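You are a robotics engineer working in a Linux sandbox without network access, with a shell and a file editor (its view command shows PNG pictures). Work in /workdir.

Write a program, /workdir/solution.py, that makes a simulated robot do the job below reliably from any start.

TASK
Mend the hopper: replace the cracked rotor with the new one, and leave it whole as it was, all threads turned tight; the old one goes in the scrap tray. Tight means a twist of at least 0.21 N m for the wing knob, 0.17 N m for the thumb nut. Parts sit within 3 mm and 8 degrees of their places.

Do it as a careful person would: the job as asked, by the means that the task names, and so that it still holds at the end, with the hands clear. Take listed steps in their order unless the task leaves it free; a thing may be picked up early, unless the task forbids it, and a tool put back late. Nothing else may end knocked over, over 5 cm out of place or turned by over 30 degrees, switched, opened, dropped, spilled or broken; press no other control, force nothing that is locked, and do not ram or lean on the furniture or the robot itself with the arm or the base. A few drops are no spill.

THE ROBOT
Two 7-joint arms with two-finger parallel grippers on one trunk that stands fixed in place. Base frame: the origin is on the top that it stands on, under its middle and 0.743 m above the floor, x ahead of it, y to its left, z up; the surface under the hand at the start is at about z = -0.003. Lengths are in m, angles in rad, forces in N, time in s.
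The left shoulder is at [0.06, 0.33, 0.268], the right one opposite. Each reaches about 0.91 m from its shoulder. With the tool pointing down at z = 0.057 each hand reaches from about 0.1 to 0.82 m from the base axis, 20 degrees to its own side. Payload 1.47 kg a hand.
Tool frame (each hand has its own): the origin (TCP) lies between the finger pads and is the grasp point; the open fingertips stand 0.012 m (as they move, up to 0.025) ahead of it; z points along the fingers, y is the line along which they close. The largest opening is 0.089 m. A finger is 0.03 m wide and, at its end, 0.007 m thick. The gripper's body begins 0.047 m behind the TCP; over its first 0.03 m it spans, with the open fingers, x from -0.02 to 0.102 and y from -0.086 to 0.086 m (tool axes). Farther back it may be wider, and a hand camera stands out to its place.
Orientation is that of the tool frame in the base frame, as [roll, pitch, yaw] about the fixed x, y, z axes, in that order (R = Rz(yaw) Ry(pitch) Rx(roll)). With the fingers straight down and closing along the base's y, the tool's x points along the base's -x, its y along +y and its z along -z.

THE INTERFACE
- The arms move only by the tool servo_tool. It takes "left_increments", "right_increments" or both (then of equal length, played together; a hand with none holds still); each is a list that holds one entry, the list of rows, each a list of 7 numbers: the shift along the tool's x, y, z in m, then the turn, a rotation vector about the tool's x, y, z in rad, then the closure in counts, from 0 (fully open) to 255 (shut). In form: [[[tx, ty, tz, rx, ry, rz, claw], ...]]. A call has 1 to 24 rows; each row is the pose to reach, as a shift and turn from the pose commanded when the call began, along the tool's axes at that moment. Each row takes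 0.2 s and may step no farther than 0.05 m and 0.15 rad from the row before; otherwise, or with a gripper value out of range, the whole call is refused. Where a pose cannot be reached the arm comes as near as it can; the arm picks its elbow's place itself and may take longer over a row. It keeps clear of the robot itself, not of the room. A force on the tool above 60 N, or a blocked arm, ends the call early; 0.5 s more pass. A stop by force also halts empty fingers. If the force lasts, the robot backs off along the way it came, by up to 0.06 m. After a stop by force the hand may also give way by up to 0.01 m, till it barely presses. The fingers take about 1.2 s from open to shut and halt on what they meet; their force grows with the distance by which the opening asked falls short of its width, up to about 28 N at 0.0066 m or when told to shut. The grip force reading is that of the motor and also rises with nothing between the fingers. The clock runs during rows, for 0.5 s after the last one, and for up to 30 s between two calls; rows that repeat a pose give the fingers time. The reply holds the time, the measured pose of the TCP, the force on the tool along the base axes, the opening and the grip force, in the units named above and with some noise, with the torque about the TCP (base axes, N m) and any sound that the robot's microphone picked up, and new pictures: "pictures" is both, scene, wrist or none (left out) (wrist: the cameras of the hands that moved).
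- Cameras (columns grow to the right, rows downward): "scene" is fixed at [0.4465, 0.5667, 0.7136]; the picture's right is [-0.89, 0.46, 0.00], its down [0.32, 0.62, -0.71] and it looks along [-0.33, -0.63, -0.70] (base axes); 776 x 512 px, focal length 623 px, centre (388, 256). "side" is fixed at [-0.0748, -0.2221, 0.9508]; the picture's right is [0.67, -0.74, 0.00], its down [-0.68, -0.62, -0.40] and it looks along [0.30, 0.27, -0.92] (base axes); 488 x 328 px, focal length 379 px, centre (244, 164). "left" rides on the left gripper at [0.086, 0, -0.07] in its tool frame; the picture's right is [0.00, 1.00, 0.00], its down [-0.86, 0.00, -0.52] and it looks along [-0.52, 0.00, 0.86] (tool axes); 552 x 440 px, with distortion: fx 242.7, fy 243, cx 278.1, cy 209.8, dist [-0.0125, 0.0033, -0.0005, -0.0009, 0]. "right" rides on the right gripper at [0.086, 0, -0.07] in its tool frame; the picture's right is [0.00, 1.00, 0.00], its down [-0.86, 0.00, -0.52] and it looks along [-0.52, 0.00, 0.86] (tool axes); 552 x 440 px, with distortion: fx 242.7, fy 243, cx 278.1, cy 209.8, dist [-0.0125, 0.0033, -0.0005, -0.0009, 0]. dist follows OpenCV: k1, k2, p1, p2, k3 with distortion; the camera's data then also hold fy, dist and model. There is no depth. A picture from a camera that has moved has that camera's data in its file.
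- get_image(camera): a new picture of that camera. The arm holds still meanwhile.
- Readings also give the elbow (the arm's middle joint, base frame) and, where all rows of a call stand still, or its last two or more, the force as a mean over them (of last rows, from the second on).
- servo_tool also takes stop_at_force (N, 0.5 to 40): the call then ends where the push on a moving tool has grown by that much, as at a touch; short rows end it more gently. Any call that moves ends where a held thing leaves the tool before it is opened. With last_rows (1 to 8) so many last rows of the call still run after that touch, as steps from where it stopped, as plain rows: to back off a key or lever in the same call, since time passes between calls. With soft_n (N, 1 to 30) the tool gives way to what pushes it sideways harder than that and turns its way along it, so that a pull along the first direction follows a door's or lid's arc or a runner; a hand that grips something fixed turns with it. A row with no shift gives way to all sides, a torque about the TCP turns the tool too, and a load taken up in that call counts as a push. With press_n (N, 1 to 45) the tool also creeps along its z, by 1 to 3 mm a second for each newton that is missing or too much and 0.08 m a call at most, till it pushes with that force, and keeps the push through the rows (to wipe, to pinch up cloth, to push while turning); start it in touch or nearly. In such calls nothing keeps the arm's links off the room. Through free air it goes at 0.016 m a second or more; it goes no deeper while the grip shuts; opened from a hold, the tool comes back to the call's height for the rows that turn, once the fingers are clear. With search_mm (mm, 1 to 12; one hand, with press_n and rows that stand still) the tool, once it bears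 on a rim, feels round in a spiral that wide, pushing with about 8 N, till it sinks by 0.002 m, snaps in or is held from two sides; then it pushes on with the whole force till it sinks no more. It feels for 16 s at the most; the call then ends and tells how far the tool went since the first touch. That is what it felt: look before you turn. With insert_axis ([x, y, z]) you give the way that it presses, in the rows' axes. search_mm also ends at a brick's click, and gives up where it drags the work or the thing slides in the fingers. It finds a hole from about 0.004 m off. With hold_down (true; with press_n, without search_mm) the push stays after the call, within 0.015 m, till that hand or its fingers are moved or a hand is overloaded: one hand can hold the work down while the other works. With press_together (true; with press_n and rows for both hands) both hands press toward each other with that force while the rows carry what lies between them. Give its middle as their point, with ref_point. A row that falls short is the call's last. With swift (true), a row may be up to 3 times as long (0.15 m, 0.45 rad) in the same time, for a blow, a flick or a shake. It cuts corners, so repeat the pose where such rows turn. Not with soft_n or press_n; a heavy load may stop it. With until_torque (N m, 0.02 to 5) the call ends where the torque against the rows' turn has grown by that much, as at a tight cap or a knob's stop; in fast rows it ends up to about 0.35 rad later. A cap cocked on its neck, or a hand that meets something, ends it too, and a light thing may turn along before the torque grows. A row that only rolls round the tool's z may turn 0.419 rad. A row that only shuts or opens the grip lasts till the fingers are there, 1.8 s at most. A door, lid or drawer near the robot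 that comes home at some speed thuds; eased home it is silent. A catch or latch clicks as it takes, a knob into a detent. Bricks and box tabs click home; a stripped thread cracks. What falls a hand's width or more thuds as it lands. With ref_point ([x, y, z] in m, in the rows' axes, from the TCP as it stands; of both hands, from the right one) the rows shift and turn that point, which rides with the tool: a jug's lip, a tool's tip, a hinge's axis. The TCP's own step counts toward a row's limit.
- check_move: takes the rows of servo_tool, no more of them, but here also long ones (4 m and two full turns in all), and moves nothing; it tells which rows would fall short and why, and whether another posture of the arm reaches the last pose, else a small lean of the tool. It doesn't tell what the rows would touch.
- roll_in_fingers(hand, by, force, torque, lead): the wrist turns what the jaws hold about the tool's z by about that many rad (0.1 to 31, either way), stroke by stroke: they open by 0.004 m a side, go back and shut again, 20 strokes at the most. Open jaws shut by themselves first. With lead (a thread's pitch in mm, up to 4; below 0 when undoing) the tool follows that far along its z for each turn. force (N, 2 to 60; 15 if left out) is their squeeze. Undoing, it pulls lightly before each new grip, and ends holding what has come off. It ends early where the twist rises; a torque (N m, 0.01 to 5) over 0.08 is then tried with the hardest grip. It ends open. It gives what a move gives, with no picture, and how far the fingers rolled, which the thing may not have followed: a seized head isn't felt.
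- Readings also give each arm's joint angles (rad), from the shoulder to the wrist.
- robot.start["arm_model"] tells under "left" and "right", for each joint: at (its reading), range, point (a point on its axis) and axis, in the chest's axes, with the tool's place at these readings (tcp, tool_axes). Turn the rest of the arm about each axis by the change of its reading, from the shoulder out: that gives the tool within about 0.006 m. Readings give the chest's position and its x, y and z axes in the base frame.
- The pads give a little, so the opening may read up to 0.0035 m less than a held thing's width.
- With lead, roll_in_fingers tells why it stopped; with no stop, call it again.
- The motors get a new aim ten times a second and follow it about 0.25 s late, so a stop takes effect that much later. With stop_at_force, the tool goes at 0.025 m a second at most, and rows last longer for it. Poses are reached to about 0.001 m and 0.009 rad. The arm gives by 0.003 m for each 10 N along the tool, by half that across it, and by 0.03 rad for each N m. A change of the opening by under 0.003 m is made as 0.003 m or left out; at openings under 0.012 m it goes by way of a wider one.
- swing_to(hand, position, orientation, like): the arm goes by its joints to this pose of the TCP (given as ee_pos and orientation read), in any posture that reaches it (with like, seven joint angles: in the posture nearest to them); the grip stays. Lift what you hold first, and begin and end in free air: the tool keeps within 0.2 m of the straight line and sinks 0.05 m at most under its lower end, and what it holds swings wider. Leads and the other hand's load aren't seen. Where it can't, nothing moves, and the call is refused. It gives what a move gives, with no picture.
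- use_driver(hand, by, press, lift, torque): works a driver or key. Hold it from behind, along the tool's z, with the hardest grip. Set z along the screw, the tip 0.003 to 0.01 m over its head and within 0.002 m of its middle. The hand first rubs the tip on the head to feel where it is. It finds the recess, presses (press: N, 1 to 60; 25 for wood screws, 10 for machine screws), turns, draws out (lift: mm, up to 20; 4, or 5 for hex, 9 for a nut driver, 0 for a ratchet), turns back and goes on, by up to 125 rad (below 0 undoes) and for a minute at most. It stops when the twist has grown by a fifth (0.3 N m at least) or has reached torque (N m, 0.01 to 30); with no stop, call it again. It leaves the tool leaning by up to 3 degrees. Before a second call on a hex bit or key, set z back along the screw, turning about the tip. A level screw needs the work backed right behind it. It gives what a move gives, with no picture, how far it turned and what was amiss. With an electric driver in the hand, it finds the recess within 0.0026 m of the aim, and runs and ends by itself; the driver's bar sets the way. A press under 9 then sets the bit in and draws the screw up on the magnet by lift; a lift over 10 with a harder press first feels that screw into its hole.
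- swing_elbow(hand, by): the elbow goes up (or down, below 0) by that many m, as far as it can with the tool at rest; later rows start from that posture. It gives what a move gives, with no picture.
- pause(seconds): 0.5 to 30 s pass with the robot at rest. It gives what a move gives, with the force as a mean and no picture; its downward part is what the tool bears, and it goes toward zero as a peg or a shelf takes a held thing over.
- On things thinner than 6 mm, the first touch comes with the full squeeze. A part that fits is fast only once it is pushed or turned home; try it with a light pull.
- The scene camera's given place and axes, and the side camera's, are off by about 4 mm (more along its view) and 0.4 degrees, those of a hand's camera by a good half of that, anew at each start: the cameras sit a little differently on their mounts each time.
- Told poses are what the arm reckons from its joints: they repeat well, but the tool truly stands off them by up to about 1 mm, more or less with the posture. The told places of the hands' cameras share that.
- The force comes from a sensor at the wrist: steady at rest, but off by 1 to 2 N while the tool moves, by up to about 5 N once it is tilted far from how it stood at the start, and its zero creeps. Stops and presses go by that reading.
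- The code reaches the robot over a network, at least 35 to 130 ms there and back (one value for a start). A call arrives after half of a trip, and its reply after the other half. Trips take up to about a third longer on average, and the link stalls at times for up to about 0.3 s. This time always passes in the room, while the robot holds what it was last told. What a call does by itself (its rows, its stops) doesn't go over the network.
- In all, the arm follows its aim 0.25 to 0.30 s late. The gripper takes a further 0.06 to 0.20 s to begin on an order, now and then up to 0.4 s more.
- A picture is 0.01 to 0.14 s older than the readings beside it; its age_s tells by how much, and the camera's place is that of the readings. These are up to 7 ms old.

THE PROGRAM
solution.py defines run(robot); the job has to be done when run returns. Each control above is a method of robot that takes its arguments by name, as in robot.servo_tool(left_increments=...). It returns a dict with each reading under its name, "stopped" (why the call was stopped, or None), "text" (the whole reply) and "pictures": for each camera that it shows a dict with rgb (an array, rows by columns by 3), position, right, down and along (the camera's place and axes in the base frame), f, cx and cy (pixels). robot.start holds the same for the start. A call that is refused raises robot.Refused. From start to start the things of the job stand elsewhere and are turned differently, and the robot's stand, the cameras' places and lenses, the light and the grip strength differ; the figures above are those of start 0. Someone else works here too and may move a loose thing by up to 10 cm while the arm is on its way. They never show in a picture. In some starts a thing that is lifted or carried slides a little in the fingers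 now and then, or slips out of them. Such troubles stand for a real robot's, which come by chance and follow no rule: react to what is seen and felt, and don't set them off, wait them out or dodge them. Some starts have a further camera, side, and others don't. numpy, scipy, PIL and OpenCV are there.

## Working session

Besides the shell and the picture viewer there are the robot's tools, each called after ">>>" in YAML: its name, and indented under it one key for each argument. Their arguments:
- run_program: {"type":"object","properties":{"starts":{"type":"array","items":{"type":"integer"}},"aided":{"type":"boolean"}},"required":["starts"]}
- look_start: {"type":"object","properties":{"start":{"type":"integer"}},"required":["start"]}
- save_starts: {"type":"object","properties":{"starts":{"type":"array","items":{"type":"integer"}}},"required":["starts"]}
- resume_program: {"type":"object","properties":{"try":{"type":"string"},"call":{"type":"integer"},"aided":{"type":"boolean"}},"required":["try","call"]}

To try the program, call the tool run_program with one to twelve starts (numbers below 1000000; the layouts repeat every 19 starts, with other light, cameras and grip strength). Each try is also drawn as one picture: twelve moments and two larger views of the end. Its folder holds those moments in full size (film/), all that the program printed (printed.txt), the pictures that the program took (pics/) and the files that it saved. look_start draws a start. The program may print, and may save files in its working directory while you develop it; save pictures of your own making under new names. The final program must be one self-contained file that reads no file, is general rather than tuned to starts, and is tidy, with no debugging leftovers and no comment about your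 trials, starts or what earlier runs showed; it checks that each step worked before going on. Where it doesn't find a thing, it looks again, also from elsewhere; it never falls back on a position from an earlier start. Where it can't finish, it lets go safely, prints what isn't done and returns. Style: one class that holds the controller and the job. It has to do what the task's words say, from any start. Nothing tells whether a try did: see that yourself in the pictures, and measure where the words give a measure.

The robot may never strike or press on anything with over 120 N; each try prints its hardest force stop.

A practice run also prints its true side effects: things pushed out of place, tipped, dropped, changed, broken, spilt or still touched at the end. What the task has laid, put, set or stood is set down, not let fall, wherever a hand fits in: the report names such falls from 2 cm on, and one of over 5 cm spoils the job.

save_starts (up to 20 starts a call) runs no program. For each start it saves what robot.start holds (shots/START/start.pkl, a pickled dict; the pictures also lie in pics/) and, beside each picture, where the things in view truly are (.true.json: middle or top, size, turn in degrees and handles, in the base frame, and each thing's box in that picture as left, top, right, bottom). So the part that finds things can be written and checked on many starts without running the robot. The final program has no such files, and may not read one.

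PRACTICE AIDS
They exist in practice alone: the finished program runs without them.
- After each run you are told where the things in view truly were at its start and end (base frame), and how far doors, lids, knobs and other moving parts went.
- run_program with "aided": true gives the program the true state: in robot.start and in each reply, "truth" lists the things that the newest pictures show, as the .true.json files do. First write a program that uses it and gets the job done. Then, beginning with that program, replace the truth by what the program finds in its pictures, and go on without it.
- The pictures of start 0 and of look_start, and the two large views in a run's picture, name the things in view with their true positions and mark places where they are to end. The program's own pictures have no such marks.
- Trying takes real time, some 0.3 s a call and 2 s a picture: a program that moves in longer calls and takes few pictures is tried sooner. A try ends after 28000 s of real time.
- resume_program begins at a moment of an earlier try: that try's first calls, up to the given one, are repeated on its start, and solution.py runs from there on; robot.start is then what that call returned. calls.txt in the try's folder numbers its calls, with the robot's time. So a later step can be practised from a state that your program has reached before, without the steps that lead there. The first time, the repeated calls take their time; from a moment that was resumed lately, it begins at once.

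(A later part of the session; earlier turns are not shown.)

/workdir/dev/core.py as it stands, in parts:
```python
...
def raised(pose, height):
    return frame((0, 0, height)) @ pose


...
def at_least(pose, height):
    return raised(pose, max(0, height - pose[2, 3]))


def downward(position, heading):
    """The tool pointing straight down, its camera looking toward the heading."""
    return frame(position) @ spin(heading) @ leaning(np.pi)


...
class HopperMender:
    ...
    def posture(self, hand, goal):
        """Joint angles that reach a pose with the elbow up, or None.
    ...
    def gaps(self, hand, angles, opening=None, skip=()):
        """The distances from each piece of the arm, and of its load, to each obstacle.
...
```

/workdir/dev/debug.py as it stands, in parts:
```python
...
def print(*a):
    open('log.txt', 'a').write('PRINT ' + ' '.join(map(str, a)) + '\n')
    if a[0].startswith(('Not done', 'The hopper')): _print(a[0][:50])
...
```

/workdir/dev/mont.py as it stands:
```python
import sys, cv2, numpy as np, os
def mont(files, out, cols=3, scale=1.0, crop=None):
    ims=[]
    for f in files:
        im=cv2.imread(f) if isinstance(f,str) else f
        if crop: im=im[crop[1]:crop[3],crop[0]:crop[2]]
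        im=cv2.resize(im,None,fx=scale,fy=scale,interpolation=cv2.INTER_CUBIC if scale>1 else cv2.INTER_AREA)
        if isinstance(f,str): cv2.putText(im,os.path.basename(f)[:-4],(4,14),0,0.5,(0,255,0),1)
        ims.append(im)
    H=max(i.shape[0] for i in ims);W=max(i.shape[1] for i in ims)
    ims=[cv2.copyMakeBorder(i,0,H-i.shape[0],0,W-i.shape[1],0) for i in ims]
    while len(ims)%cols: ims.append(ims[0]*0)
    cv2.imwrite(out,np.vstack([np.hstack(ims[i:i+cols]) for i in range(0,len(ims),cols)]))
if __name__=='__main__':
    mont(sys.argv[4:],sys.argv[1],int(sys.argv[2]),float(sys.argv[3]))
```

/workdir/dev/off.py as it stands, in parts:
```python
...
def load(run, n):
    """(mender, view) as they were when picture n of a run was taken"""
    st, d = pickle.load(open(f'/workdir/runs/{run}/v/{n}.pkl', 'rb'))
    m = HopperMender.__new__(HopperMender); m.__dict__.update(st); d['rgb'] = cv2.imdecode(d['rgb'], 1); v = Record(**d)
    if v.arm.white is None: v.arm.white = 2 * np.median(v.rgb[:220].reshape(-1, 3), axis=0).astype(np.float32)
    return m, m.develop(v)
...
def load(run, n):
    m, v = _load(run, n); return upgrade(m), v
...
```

View /workdir/runs/044_start151/film.png

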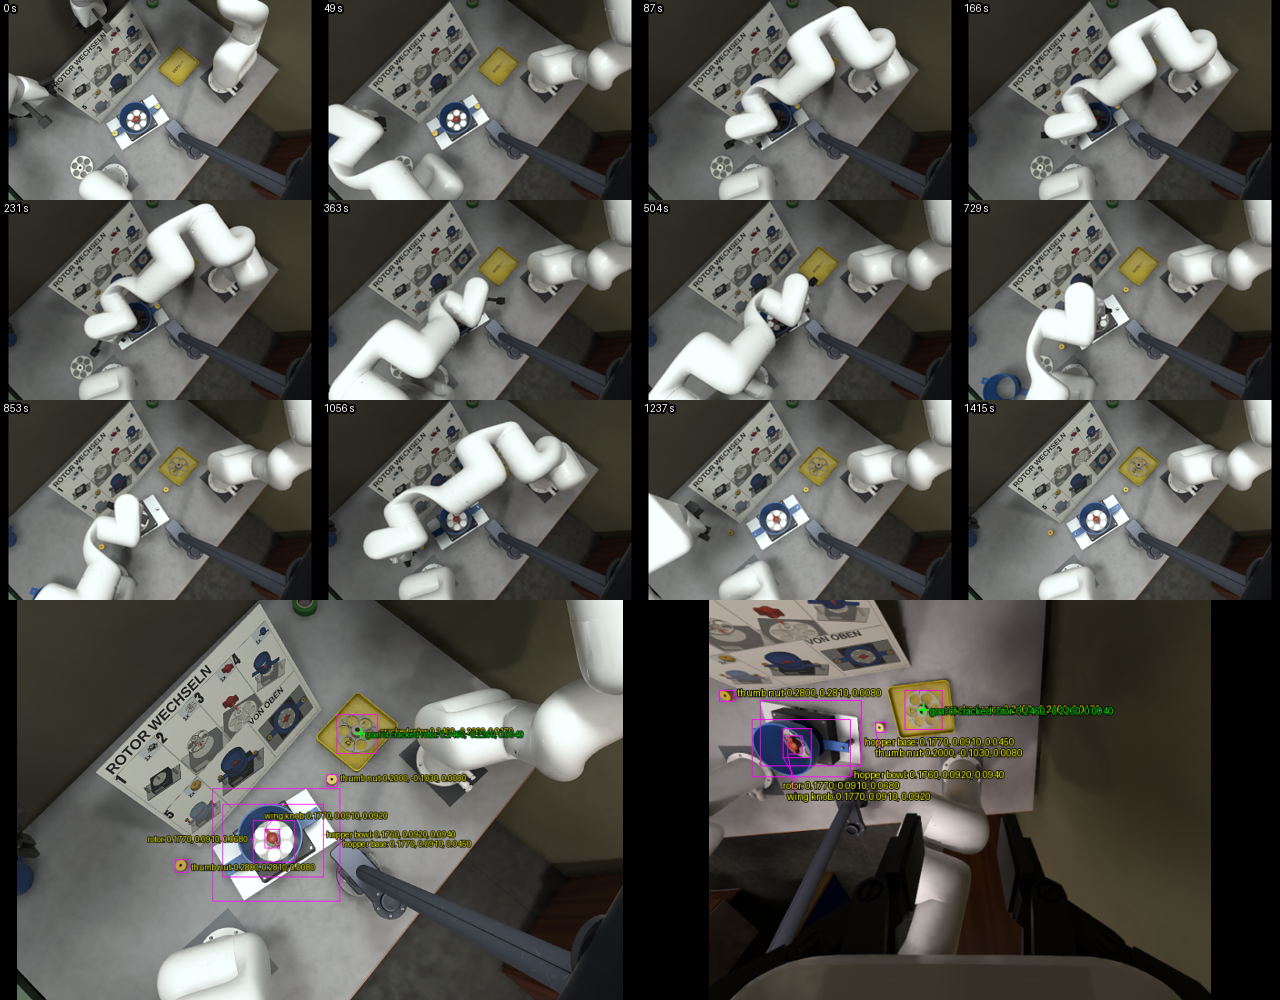

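```bash
cd /workdir; cat > dev/t45.py <<'E'
from off import *
m, v = load('044_start151', 53); k = m.nuts[0]; m.held, m.grip = k, inv(k.pose) @ v.tool
m.reply = {'right_finger_gap': 0.026}
goal = downward((0.194, 0.195, 0.135), np.radians(-76)); start = raised(v.tool, 0.03)
np.set_printoptions(linewidth=200, suppress=True)
for h in m.table + np.arange(0.15, 0.5, 0.05):
    a, b = (m.posture('right', at_least(p, h)) for p in (start, goal))
    if a is None or b is None: print(h, None); continue
    G = np.array([m.gaps('right', q) for q in np.linspace(a, b, 20)]); g = G.min(axis=(0, 1))
    print(round(h, 3), {int(i): (round(g[i] * 1000), *map(int, np.unravel_index(G[:, :, i].argmin(), G.shape[:2]))) for i in np.where(g < 0.03)[0]}, len(g))
print([t.astray for t in m.things])
E
dev/py t45.py; for f in 029_start100 029_start108; do grep -h "passed its limit\|blocked" runs/$f/log.txt | cut -c1-200 | head -3; done
```

```text
0.149 {12: (7, 0, 28), 20: (-1, 17, 1), 21: (29, 19, 39)} 36
0.199 {8: (26, 19, 26), 12: (-8, 0, 28)} 36
0.249 {7: (24, 16, 25), 8: (26, 19, 26), 12: (-16, 0, 28)} 36
0.299 {7: (-14, 19, 25), 8: (26, 19, 26), 12: (-19, 0, 28)} 36
0.349 {7: (-15, 19, 32), 8: (26, 19, 26), 12: (-16, 0, 28)} 36
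0.399 {7: (-39, 18, 27), 8: (26, 19, 26), 12: (-10, 0, 28)} 36
0.449 {7: (-48, 17, 26), 8: (26, 19, 26), 12: (0, 0, 28)} 36
[False, False, False, False, False, False, np.False_, False]
  #802 1784s swing r [310.0,-133.5,283.3] y173 F[1.1,-0.9,0.9] Tz0.02 g88.8/0.2 stopped: the arm was blocked !! ['the right forearm leant on something,up to 62 N','hardest press of base,trunk or arm s
  #812 1799s glide r [282.8,-307.8,549.7] y164 F[1.1,-0.7,0.9] Tz0.01 g88.8/0.1 SR 16: the arm was blocked (forearm on something outside) !! ['the right forearm leant on something,up to 26 N','hardest
  #818 1805s glide r [281.3,-321.3,548.9] y175 F[1.0,-0.6,1.0] Tz0.0 g88.8/0.2 SR 3: the arm was blocked (forearm on something outside) !! ['the right forearm leant on something,up to 69 N','hardest p
  #699 1626s swing r [309.1,-105.4,276.0] y172 F[-1.0,-0.5,0.1] Tz-0.01 g88.9/0.1 stopped: the arm was blocked (forearm on something outside) !! ['the right forearm leant on something,up to 54 N','har
  #709 1640s glide r [288.1,-281.9,549.0] y150 F[-1.0,-0.7,0.0] Tz0.0 g88.9/0.0 SR 14: the arm was blocked (forearm on something outside) !! ['the right forearm leant on something,up to 44 N','hardest
  #715 1646s glide r [286.1,-297.8,549.3] y160 F[-0.7,-0.6,0.0] Tz-0.01 g88.9/0.1 SR 3: the arm was blocked (forearm on something outside) !! ['the right forearm leant on something,up to 40 N','hardes
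```

```bash
cd /workdir; ls dev runs | head -120; wc -l dev/core.py; grep -n "^def \|^class \|    def " dev/core.py
```

```text
dev:
a.png
base.py
build.sh
cal1.py
cal2.py
common.py
core.py
core_025.py
core_028.py
core_032.py
core_039.py
core_042.py
core_mid.py
debug.py
dr.sh
drop.py
ds.py
e1.py
e10.py
e11.py
e12.py
e13.py
e14.py
e15.py
e16.py
e17.py
e18.py
e19.py
e2.py
e20.py
e21.py
e22.py
e23.py
e24.py
e3.py
e4.py
e5.py
e6.py
e7.py
e8.py
e9.py
ed.py
hm.py
kin.py
last.sh
lg.sh
mont.py
off.py
pick.py
py
sm.py
sv.py
t1.py
t2.py
t3.py
t4.py
t40.py
t41.py
t42.py
t43.py
t44.py
t45.py
t5.py
t6.py
t7.py
t8.py
tj.sh
tw.sh
unused.py
v.py
vis.py
x40.py
x41.py
x42.py
x43.py
x44.py
z.py

runs:
002_start0
003_start0
004_start0
005_start0
006_start0
007_start0
008_start0
009_start0
010_start0
011_start0
012_start0
013_start0
014_start0
015_start0
016_start0
017_start0
018_start0
020_start2
020_start8
021_start0
021_start1
021_start10
021_start11
021_start2
021_start3
021_start4
021_start5
021_start6
021_start7
021_start8
021_start9
022_start0
022_start1
022_start2
022_start3
023_start0
023_start1
023_start2
023_start3
023_start4
1749 dev/core.py
42:def frame(shift=(0, 0, 0), turn=(0, 0, 0)):
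48:def spin(angle):
52:def raised(pose, height):
56:def swivelled(pose, angle):
61:def backed(pose, distance):
65:def leaning(angle):
69:def at_least(pose, height):
73:def downward(position, heading):
78:def apply(pose, points):
82:def turn_of(pose):
86:def heading_of(pose):
91:def tilt_of(pose):
95:def angle_between(pose, other):
99:def apart(pose, other):
103:def between(start, goal, shares):
108:def rows_for(poses, gaps):
119:def angles_round(count):
123:def spiral(number, spacing):
128:def ring(radius, count, edge, at=(0, 0)):
137:def oblong(half_x, half_y, spacing, edge, at=(0, 0), corner=1.0):
148:def solid(radius, foot, top, inner=-np.inf, at=(0, 0), core=(0, 0)):
153:def lathed(*profile):
158:def hand_balls(gap):
169:def beside(points, solids):
177:def make_thing(name, outlines, solids, symmetry, lumps=(), **more):
184:def make_base():
199:def make_nut(side):
213:def make_knob():
227:def make_bowl():
241:def make_rotor(name):
251:def make_tray(half_x, half_y, height):
258:class HopperMender:
261:    def __init__(self, robot):
281:    def mend(self):
297:    def attempt(self, text, step, *arguments):
307:    def let_go(self):
316:    def set_aside(self, part):
324:    def scrap(self, part):
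341:    def in_tray(self, part):
346:    def check_scrap(self, part):
353:    def install(self, part):
367:    def fetch(self, part):
382:    def recover(self, part, can_wait=False):
394:    def lose(self, part, reason):
401:    def reach_for(self, part, plan):
429:    def take(self, part, plan):
456:    def put_on_table(self, also_for=None):
462:    def set_down(self, pose):
471:    def touch_down(self, goal, margin):
477:    def release(self, part):
486:    def withdraw(self):
498:    def lower_here(self):
502:    def require_grip(self, part):
509:    def seat(self, part):
515:    def proud(self, part):
518:    def insert(self, part):
548:    def lower_to(self, height):
553:    def slide_on(self, goal):
560:    def start_thread(self, part, goal, room):
580:    def push(self):
584:    def is_fast(self):
586:        def pulls(step):
597:    def begin_work(self, part, way, origin):
603:    def unscrew(self, part, origin):
619:    def loosen(self, work):
626:    def screw_home(self, part, origin):
644:    def tighten(self, work):
651:        def proven(twists):
660:    def turned(self, work):
666:    def roll_rows(way, start, end, step=0.415):
670:    def too_high(self, work):
675:    def regrip(self, work, gap, strokes=0):
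689:    def strokes(self, work):
699:    def stroke(self, work):
707:    def wrench(self, work, step, enough):
728:    def read(self, name):
731:    def tool(self):
735:    def note(self, reply):
745:    def play(self, poses, gaps=None, **options):
754:    def set_gap(self, gap):
757:    def move(self, goal, step=0.04, **options):
772:    def settle(self, goal):
779:    def travel(self, goal):
796:    def glide(self, goal):
821:    def swing(self, goal):
849:    def park(self):
852:    def use(self, hand):
859:    def in_reach(self, poses):
865:    def require_reach(self, goal, sweep=(0, 0)):
872:    def read_arm(self, hand):
882:    def links(self, hand, angles):
891:    def posture(self, hand, goal):
914:    def solids(self, things):
929:    def stand(self):
937:    def on_map(grid, points):
941:    def gaps(self, hand, angles, opening=None, skip=()):
977:    def span(self, hand, part, way, tool):
988:    def sweep(self, hand, part, way, tool):
994:    def rate(self, hand, tool, part=None, way=0, opening=0.045):
1016:    def grip_frame(self, part, grip, turn=0, lean=0):
1023:    def choose_grasp(self, part, way=-1, prospects=None):
1045:    def choose_pinch(self, part):
1069:    def rest(self, part, grip):
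1081:    def failures(self, hand, tool):
1086:    def best_turn(self, pose, turns, grip, *work):
1092:    def room_at(self, points):
1098:    def free_spot(self, part, grip, hands):
1125:    def survey(self):
1151:    def look_round(self, poses):
1162:    def round_hopper(self):
1170:    def calibrate(self, views, scale_doubt=0.0):
1179:    def assemble(self, pose, parts):
1184:    def discover_hopper(self, views):
1200:    def discover_tray(self, views):
1220:    def discover_rotor(self, views):
1225:    def map_table(self, views):
1247:    def feel_table(self):
1262:    def picture(self):
1272:    def develop(self, view):
1290:    def snap(self):
1294:    def project(view, points, nudge=np.eye(4)):
1305:    def sample(image, pixels, nearest=False):
1309:    def flatten(self, view, cells, height):
1314:    def all_but(self, *some):
1317:    def hopper(self):
1320:    def radius(self, thing):
1323:    def middle(self, part):
1326:    def cloud(self, part, pose):
1332:    def shift(self, things, motion, growth=0.0):
1340:    def outline(self, things):
1348:    def rims(self, thing, view):
1356:    def silhouette(self, thing, view):
1380:    def hidden(self, points, tops, eye, but=()):
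1390:    def match(self, things, view, reach):
1423:    def fit(self, things, views, doubt, reach=6):
1452:    def misses(self, matches, origin, change):
1461:    def candidates(self, things, views, span, step=0.002):
1490:    def search(self, things, views, span):
1507:    def restore(things, poses):
1511:    def plausible(self, thing):
1518:    def locate(self, thing, *views):
1535:    def shows(self, part, *views):
1544:    def best_of(self, thing, views, guesses, doubt, reach=6):
1554:    def see_held(self, view):
1582:    def glances(self, hand, poses):
1598:    def lookouts(self, thing, hand):
1606:    def find(self, thing):
1612:    def track_down(self, part, needed=True):
1624:    def leads(self, part):
1641:    def examine(self, part, place):
1660:    def look_at(self, place, part):
1679:    def sightings(self, part, views, least=2):
1694:    def patches(self, part, view):
1711:    def guesses(self, part, place, views):
1731:    def take_stock(self, part):
1748:def run(robot):
```

```bash
cd /workdir; sed -n 1,41p dev/core.py; sed -n 145,176p dev/core.py; sed -n 258,548p dev/core.py
```

```text
"""Mend the hopper: replace its cracked rotor with the new one.

Things are found by matching their outlines with the edges in the hand cameras' pictures.
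Poses are 4x4 frames. Shapes are in nominal mm about the middle of a thing's foot; their
common scale, the table's height and how each camera sits on its mount are measured first.
"""
from itertools import islice, product
from types import SimpleNamespace as Record

import cv2
import numpy as np
from numpy.linalg import inv, norm
from scipy import ndimage
from scipy.spatial.transform import Rotation

HANDS = ("left", "right")
FULL_GAP = 0.0887
TIP = 0.0255  # the nearly shut fingertips stand this far ahead of the TCP
PAD = 0.015  # half the width of a finger
EYE = 0.086, 0, -0.07  # the hand's camera in the tool frame
LEANS = -0.55, 1.17  # how far the hand can lean over the table, toward its camera and away from it
EASY_ROLL = 2.6  # the wrist rolls this far either way with room to spare
SURVEY = [(0.40, 0.30, 0.34), (0.40, -0.02, 0.34), (0.25, -0.02, 0.32), (0.25, 0.34, 0.32)]
PARK = 0.28, 0.55  # how far ahead and how high the idle hand waits
TUCK = 0.22  # the roll of the upper arm that brings a drawn-back elbow over to the left
WALL = -0.48  # the bench stands in a corner; the wall on the right may be this near
MIDDLE = 0.3, 0.08  # of the place of work
GIVE = 0.0003  # how far the arm gives along the tool for each newton
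HOLD_DOWN = 6  # the push that keeps the light hopper from turning with a thread
AMPLE = 0.03  # more clearance than this is no better
TALLEST, SLOPE = 0.3, 0.28  # how high other things on the table may be, and how they lean back
MAP_CORNER, MAP_CELLS, MAP_STEP = np.array([-0.1, -0.6]), (180, 290), 0.005

GREY, BLUE, YELLOW, RED = range(4)
FAIR_MATCH, GOOD_MATCH = 0.45, 0.55  # shares of a visible outline that lie on edges
ON_TABLE = [0.004, 0.004, 0, 0, 0, 0.1]  # doubt about a pose: shifts, then turns
IN_HAND = [0.004, 0.004, 0.003, 0.08, 0.08, 0.1]
FALLEN = [0.006, 0.006, 0.006, 0.25, 0.25, 0.25]
CAMERA_DOUBT = [0.003] * 3 + [0.005] * 3


    return np.array(rows)


def solid(radius, foot, top, inner=-np.inf, at=(0, 0), core=(0, 0)):
    """An upright prism: what lies between two distances from an oblong core, or from a point."""
    return (*at, radius, foot, top, inner, *core, 0)


def lathed(*profile):
    """Points of a round body, from pairs of radius and height."""
    return np.vstack([ring(radius, 24, [height])[:, [0, 1, 4]] for radius, height in profile])


def hand_balls(gap):
    """The hand as balls (x, y, z, radius) in the tool frame; the first 12 are its fingertips."""
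    y = 500 * gap
    half = [(x, y + 3.5, z, 4) for x in (-11, 0, 11) for z in (21.5, 10)]
    half += [(-8, y + 7.5, -7, 8), (8, y + 7.5, -7, 8), (0, y + 10, -24, 15), (0, y + 24, -40, 18),
             (0, y / 2 + 31, -64, 20), (0, 33, -90, 24)]
    both = [(x, side * y, z, radius) for x, y, z, radius in half for side in (1, -1)]
    middle = [(0, 0, -120, 45), (0, 0, -190, 45), (80, 0, -82, 32), (60, 0, -120, 35)]
    return np.array(both + middle) / 1000


def beside(points, solids):
    """The level distances from points to the cores of solids."""
    x, y = (points[..., axis] - solids[:, axis] for axis in (0, 1))
    cos, sin = np.cos(solids[:, 8]), np.sin(solids[:, 8])
    x, y = abs(x * cos + y * sin) - solids[:, 6], abs(y * cos - x * sin) - solids[:, 7]
    return np.hypot(x.clip(min=0), y.clip(min=0)) + np.maximum(x, y).clip(max=0)


class HopperMender:
    """Sees, plans and moves. A step that goes wrong raises RuntimeError and is tried anew."""

    def __init__(self, robot):
        self.robot, self.reply = robot, robot.start
        self.arms = {hand: self.read_arm(hand) for hand in HANDS}
        self.hand = "left"  # the one at work; the other waits out of the way
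        self.held = None
        self.grip = None  # the tool in the frame of what it holds
        self.opening = 0.04  # the gap at which the fingers are free of the part at hand
        self.scale = 0.001  # metres per nominal mm
        self.table = 0.0
        self.bare = np.zeros(MAP_CELLS, bool)
        self.room = self.tall_room = None  # maps of the distance to unknown things
        self.out_of_reach, self.surveys = [], 0
        self.base, self.bowl, self.knob = make_base(), make_bowl(), make_knob()
        self.nuts = [make_nut(1), make_nut(-1)]
        self.old, self.new = make_rotor("cracked rotor"), make_rotor("new rotor")
        self.tray = None
        self.things = [self.base, self.bowl, *self.nuts, self.knob, self.old, self.new]

    # ---- The job ----

    def mend(self):
        steps = [("look over the table", self.survey, None)]
        steps += [(f"take off the {part.name}", self.set_aside, part)
                  for part in (*self.nuts, self.bowl, self.knob)]
        steps += [("put the cracked rotor in the scrap tray", self.scrap, self.old)]
        steps += [(f"fit the {part.name}", self.install, part)
                  for part in (self.new, self.knob, self.bowl, *self.nuts)]
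        steps += [("see that the cracked rotor is still in the tray", self.check_scrap, self.old)]
        for number, (text, step, part) in enumerate(steps):
            if not self.attempt(text, step, *([part] if part else [])):
                print("Not done: " + "; ".join(text for text, _, _ in steps[number:]) + ".")
                break
        else:
            print("The hopper is mended.")
        self.attempt("move the hand clear", self.park)

    def attempt(self, text, step, *arguments):
        for _ in range(8):
            try:
                step(*arguments)
                return True
            except (RuntimeError, self.robot.Refused) as trouble:
                print(f"Trying to {text}: {trouble}")
                self.let_go()
        return False

    def let_go(self):
        """Back away with an empty hand, setting down whatever it still holds."""
        for action in (self.withdraw, self.put_on_table, self.lower_here, self.withdraw):
            try:
                if self.held or action == self.withdraw:
                    action()
            except (RuntimeError, self.robot.Refused) as trouble:
                print(f"Letting go: {trouble}")

    def set_aside(self, part):
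        self.recover(part, can_wait=True)
        if part.seated:
            self.take(part, self.choose_grasp(part))
            self.put_on_table()
        for thing in self.things:
            self.recover(thing, can_wait=True)

    def scrap(self, part):
        self.recover(part)
        self.take(part, self.choose_grasp(part))
        for _ in range(3):
            expected = self.tray.pose
            _, pose = self.best_turn(raised(self.tray.pose, 0.004), angles_round(12), self.grip)
            self.travel(raised(pose @ self.grip, 0.11))
            view = self.snap()
            self.see_held(view)
            if not self.locate(self.tray, view):
                self.find(self.tray)
            elif apart(self.tray.pose, expected) < 0.006:
                break
        self.set_down(pose)
        if not self.in_tray(part):
            raise RuntimeError("it does not lie in the tray")

    def in_tray(self, part):
        self.track_down(part)
        self.locate(self.tray, self.snap())
        return not part.astray and apart(part.pose, self.tray.pose) < 0.03

    def check_scrap(self, part):
        self.use("left")
        if not part.astray:
            self.find(part)
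        if not self.in_tray(part):
            self.scrap(part)

    def install(self, part):
        self.recover(part)
        if part.seated:
            origin = self.reach_for(part, self.choose_grasp(part, way=1))
        else:
            self.fetch(part)
            origin = self.insert(part)
        if part.thread:
            self.screw_home(part, origin)
        self.release(part)
        self.track_down(part)
        if not part.seated or self.proud(part) > 0.0025:
            raise RuntimeError("it is not home")

    def fetch(self, part):
        """Take a part so that it can go on its seat, if need be by way of a better place."""
        prospects = {}
        for hand, (number, grip) in product(HANDS, enumerate(part.grips)):
            tools = [self.seat(part) @ self.grip_frame(part, grip, turn)
                     for turn in part.seat_turns]
            prospects[hand, number] = max(self.rate(hand, tool, part, 1) for tool in tools)
        plan = self.choose_grasp(part, prospects=prospects)
        if plan.score < min(0.005, max(prospects.values()) - 0.01):
            self.take(part, self.choose_grasp(part))
            self.put_on_table(also_for=max(prospects, key=prospects.get)[0])
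            self.recover(part)
            plan = self.choose_grasp(part, prospects=prospects)
        self.take(part, plan)

    def recover(self, part, can_wait=False):
        """If a part has gone astray, find it and stand it upright, if need be in stages."""
        for _ in range(6):
            if not self.track_down(part, needed=not can_wait) or not part.astray:
                return
            plan = self.choose_pinch(part) if part.lumps else self.choose_grasp(part)
            if plan.score < -0.01 and can_wait and self.bowl.seated:
                return
            self.take(part, plan)
            self.put_on_table()
        raise RuntimeError(f"the {part.name} does not stay upright")

    def lose(self, part, reason):
        """Give up the belief of how a part lies, and with it the step."""
        self.held, part.seated, part.astray = None, False, True
        raise RuntimeError(reason)

    # ---- Taking and setting down ----

    def reach_for(self, part, plan):
        """Bring the open fingers round a part, checking on the way that it is still there."""
        if plan.score < -0.07:
            raise RuntimeError(f"neither hand gets at the {part.name}")
        self.use(plan.hand)
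        self.opening, expected = plan.opening, part.pose
        self.set_gap(plan.opening)
        self.travel(backed(part.pose @ plan.grip, 0.07))
        if not self.locate(part, self.snap()) and not part.astray:
            self.find(part)
        if apart(part.pose, expected) > 0.012 or angle_between(part.pose, expected) > 0.3:
            raise RuntimeError(f"the {part.name} has moved")
        if self.arms[self.hand].gap != plan.opening:
            self.set_gap(plan.opening)
            self.travel(backed(part.pose @ plan.grip, 0.07))
        self.require_reach(part.pose @ plan.grip, plan.sweep)
        goal, expected = part.pose @ plan.grip, part.pose
        if self.move(backed(goal, 0.035), stop_at_force=5) or self.move(goal, stop_at_force=4):
            if norm((self.tool() - goal)[:3, 3]) > 0.003:
                if part.astray:
                    self.out_of_reach.append((self.hand, goal))
                self.lose(part, f"the fingers met something over the {part.name}")
            plan.grip = inv(part.pose) @ raised(self.tool(), 0.001)
        if self.locate(part, self.snap()) and apart(part.pose, expected) > 0.005:
            raise RuntimeError(f"the {part.name} is not between the fingers")
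        self.settle(part.pose @ plan.grip)
        return self.tool()

    def take(self, part, plan):
        origin = self.reach_for(part, plan)
        if part.seated and part.thread:
            self.unscrew(part, origin)
            grip = self.grip_frame(part, part.grips[0])
        else:
            grip = inv(part.pose) @ origin
        self.set_gap(0)
        self.require_grip(part)
        start, seated = self.tool(), part.seated
        self.held, self.grip, part.seated = part, grip, False
        if part.thread:
            part.thread.engaged, part.thread.twists = 0, []
        if part is self.bowl and not seated and apart(part.pose, self.base.pose) < 0.04:
            inward = (self.base.pose - part.pose)[:2, 3]  # its lip may lie under the knob's wings
            self.move(frame((*0.6 * inward, 0.006)) @ start, stop_at_force=4)
        lift = part.lead_in * self.scale + 0.028
        clear = at_least(backed(self.tool(), 0 if seated else lift), start[2, 3] + lift)
        for _ in range(3):
            if not self.move(clear, stop_at_force=7):
                return
            if self.tool()[2, 3] < start[2, 3] + 0.005:
                break
        self.move(start, stop_at_force=15)
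        self.held, part.seated = None, seated
        raise RuntimeError(f"the {part.name} does not come away")

    def put_on_table(self, also_for=None):
        pose = self.free_spot(self.held, self.grip, {self.hand, also_for or self.hand})
        self.travel(raised(pose @ self.grip, 0.05))
        self.see_held(self.snap())
        self.set_down(pose)

    def set_down(self, pose):
        part = self.held
        pose = swivelled(pose, heading_of(self.tool()) - heading_of(pose @ self.grip))
        if self.touch_down(pose @ self.grip, 0.012) > 0.006:
            self.out_of_reach.append((self.hand, pose @ self.grip))
            raise RuntimeError(f"something is in the way of the {part.name}")
        part.pose = pose
        self.release(part)

    def touch_down(self, goal, margin):
        """Lower the tool till it bears on something; give how far over the goal it ends."""
        if not self.move(raised(goal, margin), stop_at_force=4):
            self.move(raised(goal, -margin), step=0.002, stop_at_force=2)
        return self.tool()[2, 3] - goal[2, 3]

    def release(self, part):
        """Let go of a part, and see whether it stays as it was put."""
        self.held = None
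        self.set_gap(self.opening)
        self.move(raised(self.tool(), 0.08), step=0.02)
        view = self.snap()
        if part.astray or not self.locate(part, view) or part.seated and not self.shows(part, view):
            part.seated, part.astray = False, True

    def withdraw(self):
        """Rise straight up or, where the robot itself is in the way, somewhat to one side."""
        if not self.held:
            self.set_gap(max(self.read("finger_gap"), self.opening))
        start = self.tool()
        for number in range(16):
            goal = spiral(number, 0.03) @ at_least(start, self.table + 0.19)
            if self.in_reach(between(start, goal, np.linspace(0.2, 1, 5))):
                self.move(goal, step=0.02, stop_at_force=15)
                return
        raise RuntimeError("the arm finds no way up")

    def lower_here(self):
        self.move(raised(self.tool(), self.table - self.tool()[2, 3]), stop_at_force=3)
        self.lose(self.held, f"there was no better place for the {self.held.name}")

    def require_grip(self, part):
        gap, width = self.read("finger_gap"), part.width * self.scale
        if gap < 0.4 * width or abs(gap - width) > 0.0035 and not part.astray:
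            self.lose(part, f"the fingers do not hold the {part.name}")

    # ---- Fitting and threads ----

    def seat(self, part):
        """Where a part sits on the hopper, as far down its thread as it is screwed."""
        thread = part.thread
        proud = thread.length * np.clip(1 - thread.engaged / thread.turns, 0, 1) if thread else 0
        return self.base.pose @ frame(self.scale * np.add(part.seat, (0, 0, proud)))

    def proud(self, part):
        return part.pose[2, 3] - self.table - part.seat[2] * self.scale

    def insert(self, part):
        """Set the held part on its shaft or studs, and start its thread if it has one."""
        lead_in = part.lead_in * self.scale
        for _ in range(3):
            if part.symmetry > 100:
                self.grip = spin(-heading_of(self.grip)) @ self.grip
            _, pose = self.best_turn(self.seat(part), part.seat_turns, self.grip, part, 1)
            back, ahead = self.sweep(self.hand, part, 1, pose @ self.grip)
            on_base, expected = inv(self.base.pose) @ pose @ spin(-back), self.base.pose
            self.travel(raised(expected @ on_base @ self.grip, lead_in + 0.04))
            view = self.snap()
            self.see_held(view)
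            if part.astray:
                raise RuntimeError(f"the {part.name} has slid in the fingers")
            if not self.locate(self.base, view):
                self.find(self.base)
                continue
            if apart(self.base.pose, expected) > 0.012:
                continue
            goal = self.base.pose @ on_base @ self.grip
            self.require_reach(goal, (0, ahead - back))
            self.move(raised(goal, lead_in + 0.02), stop_at_force=4)
            if not self.move(raised(goal, lead_in + 0.003), stop_at_force=4):
                self.settle(raised(goal, lead_in + 0.003))
            if self.start_thread(part, goal, ahead - back) if part.thread else self.slide_on(goal):
                self.held, part.pose, part.seated = None, self.seat(part), True
                return goal @ spin(-back)
            self.move(raised(self.tool(), lead_in + 0.03), step=0.01)
        raise RuntimeError(f"the {part.name} does not go on")

    def lower_to(self, height):
```

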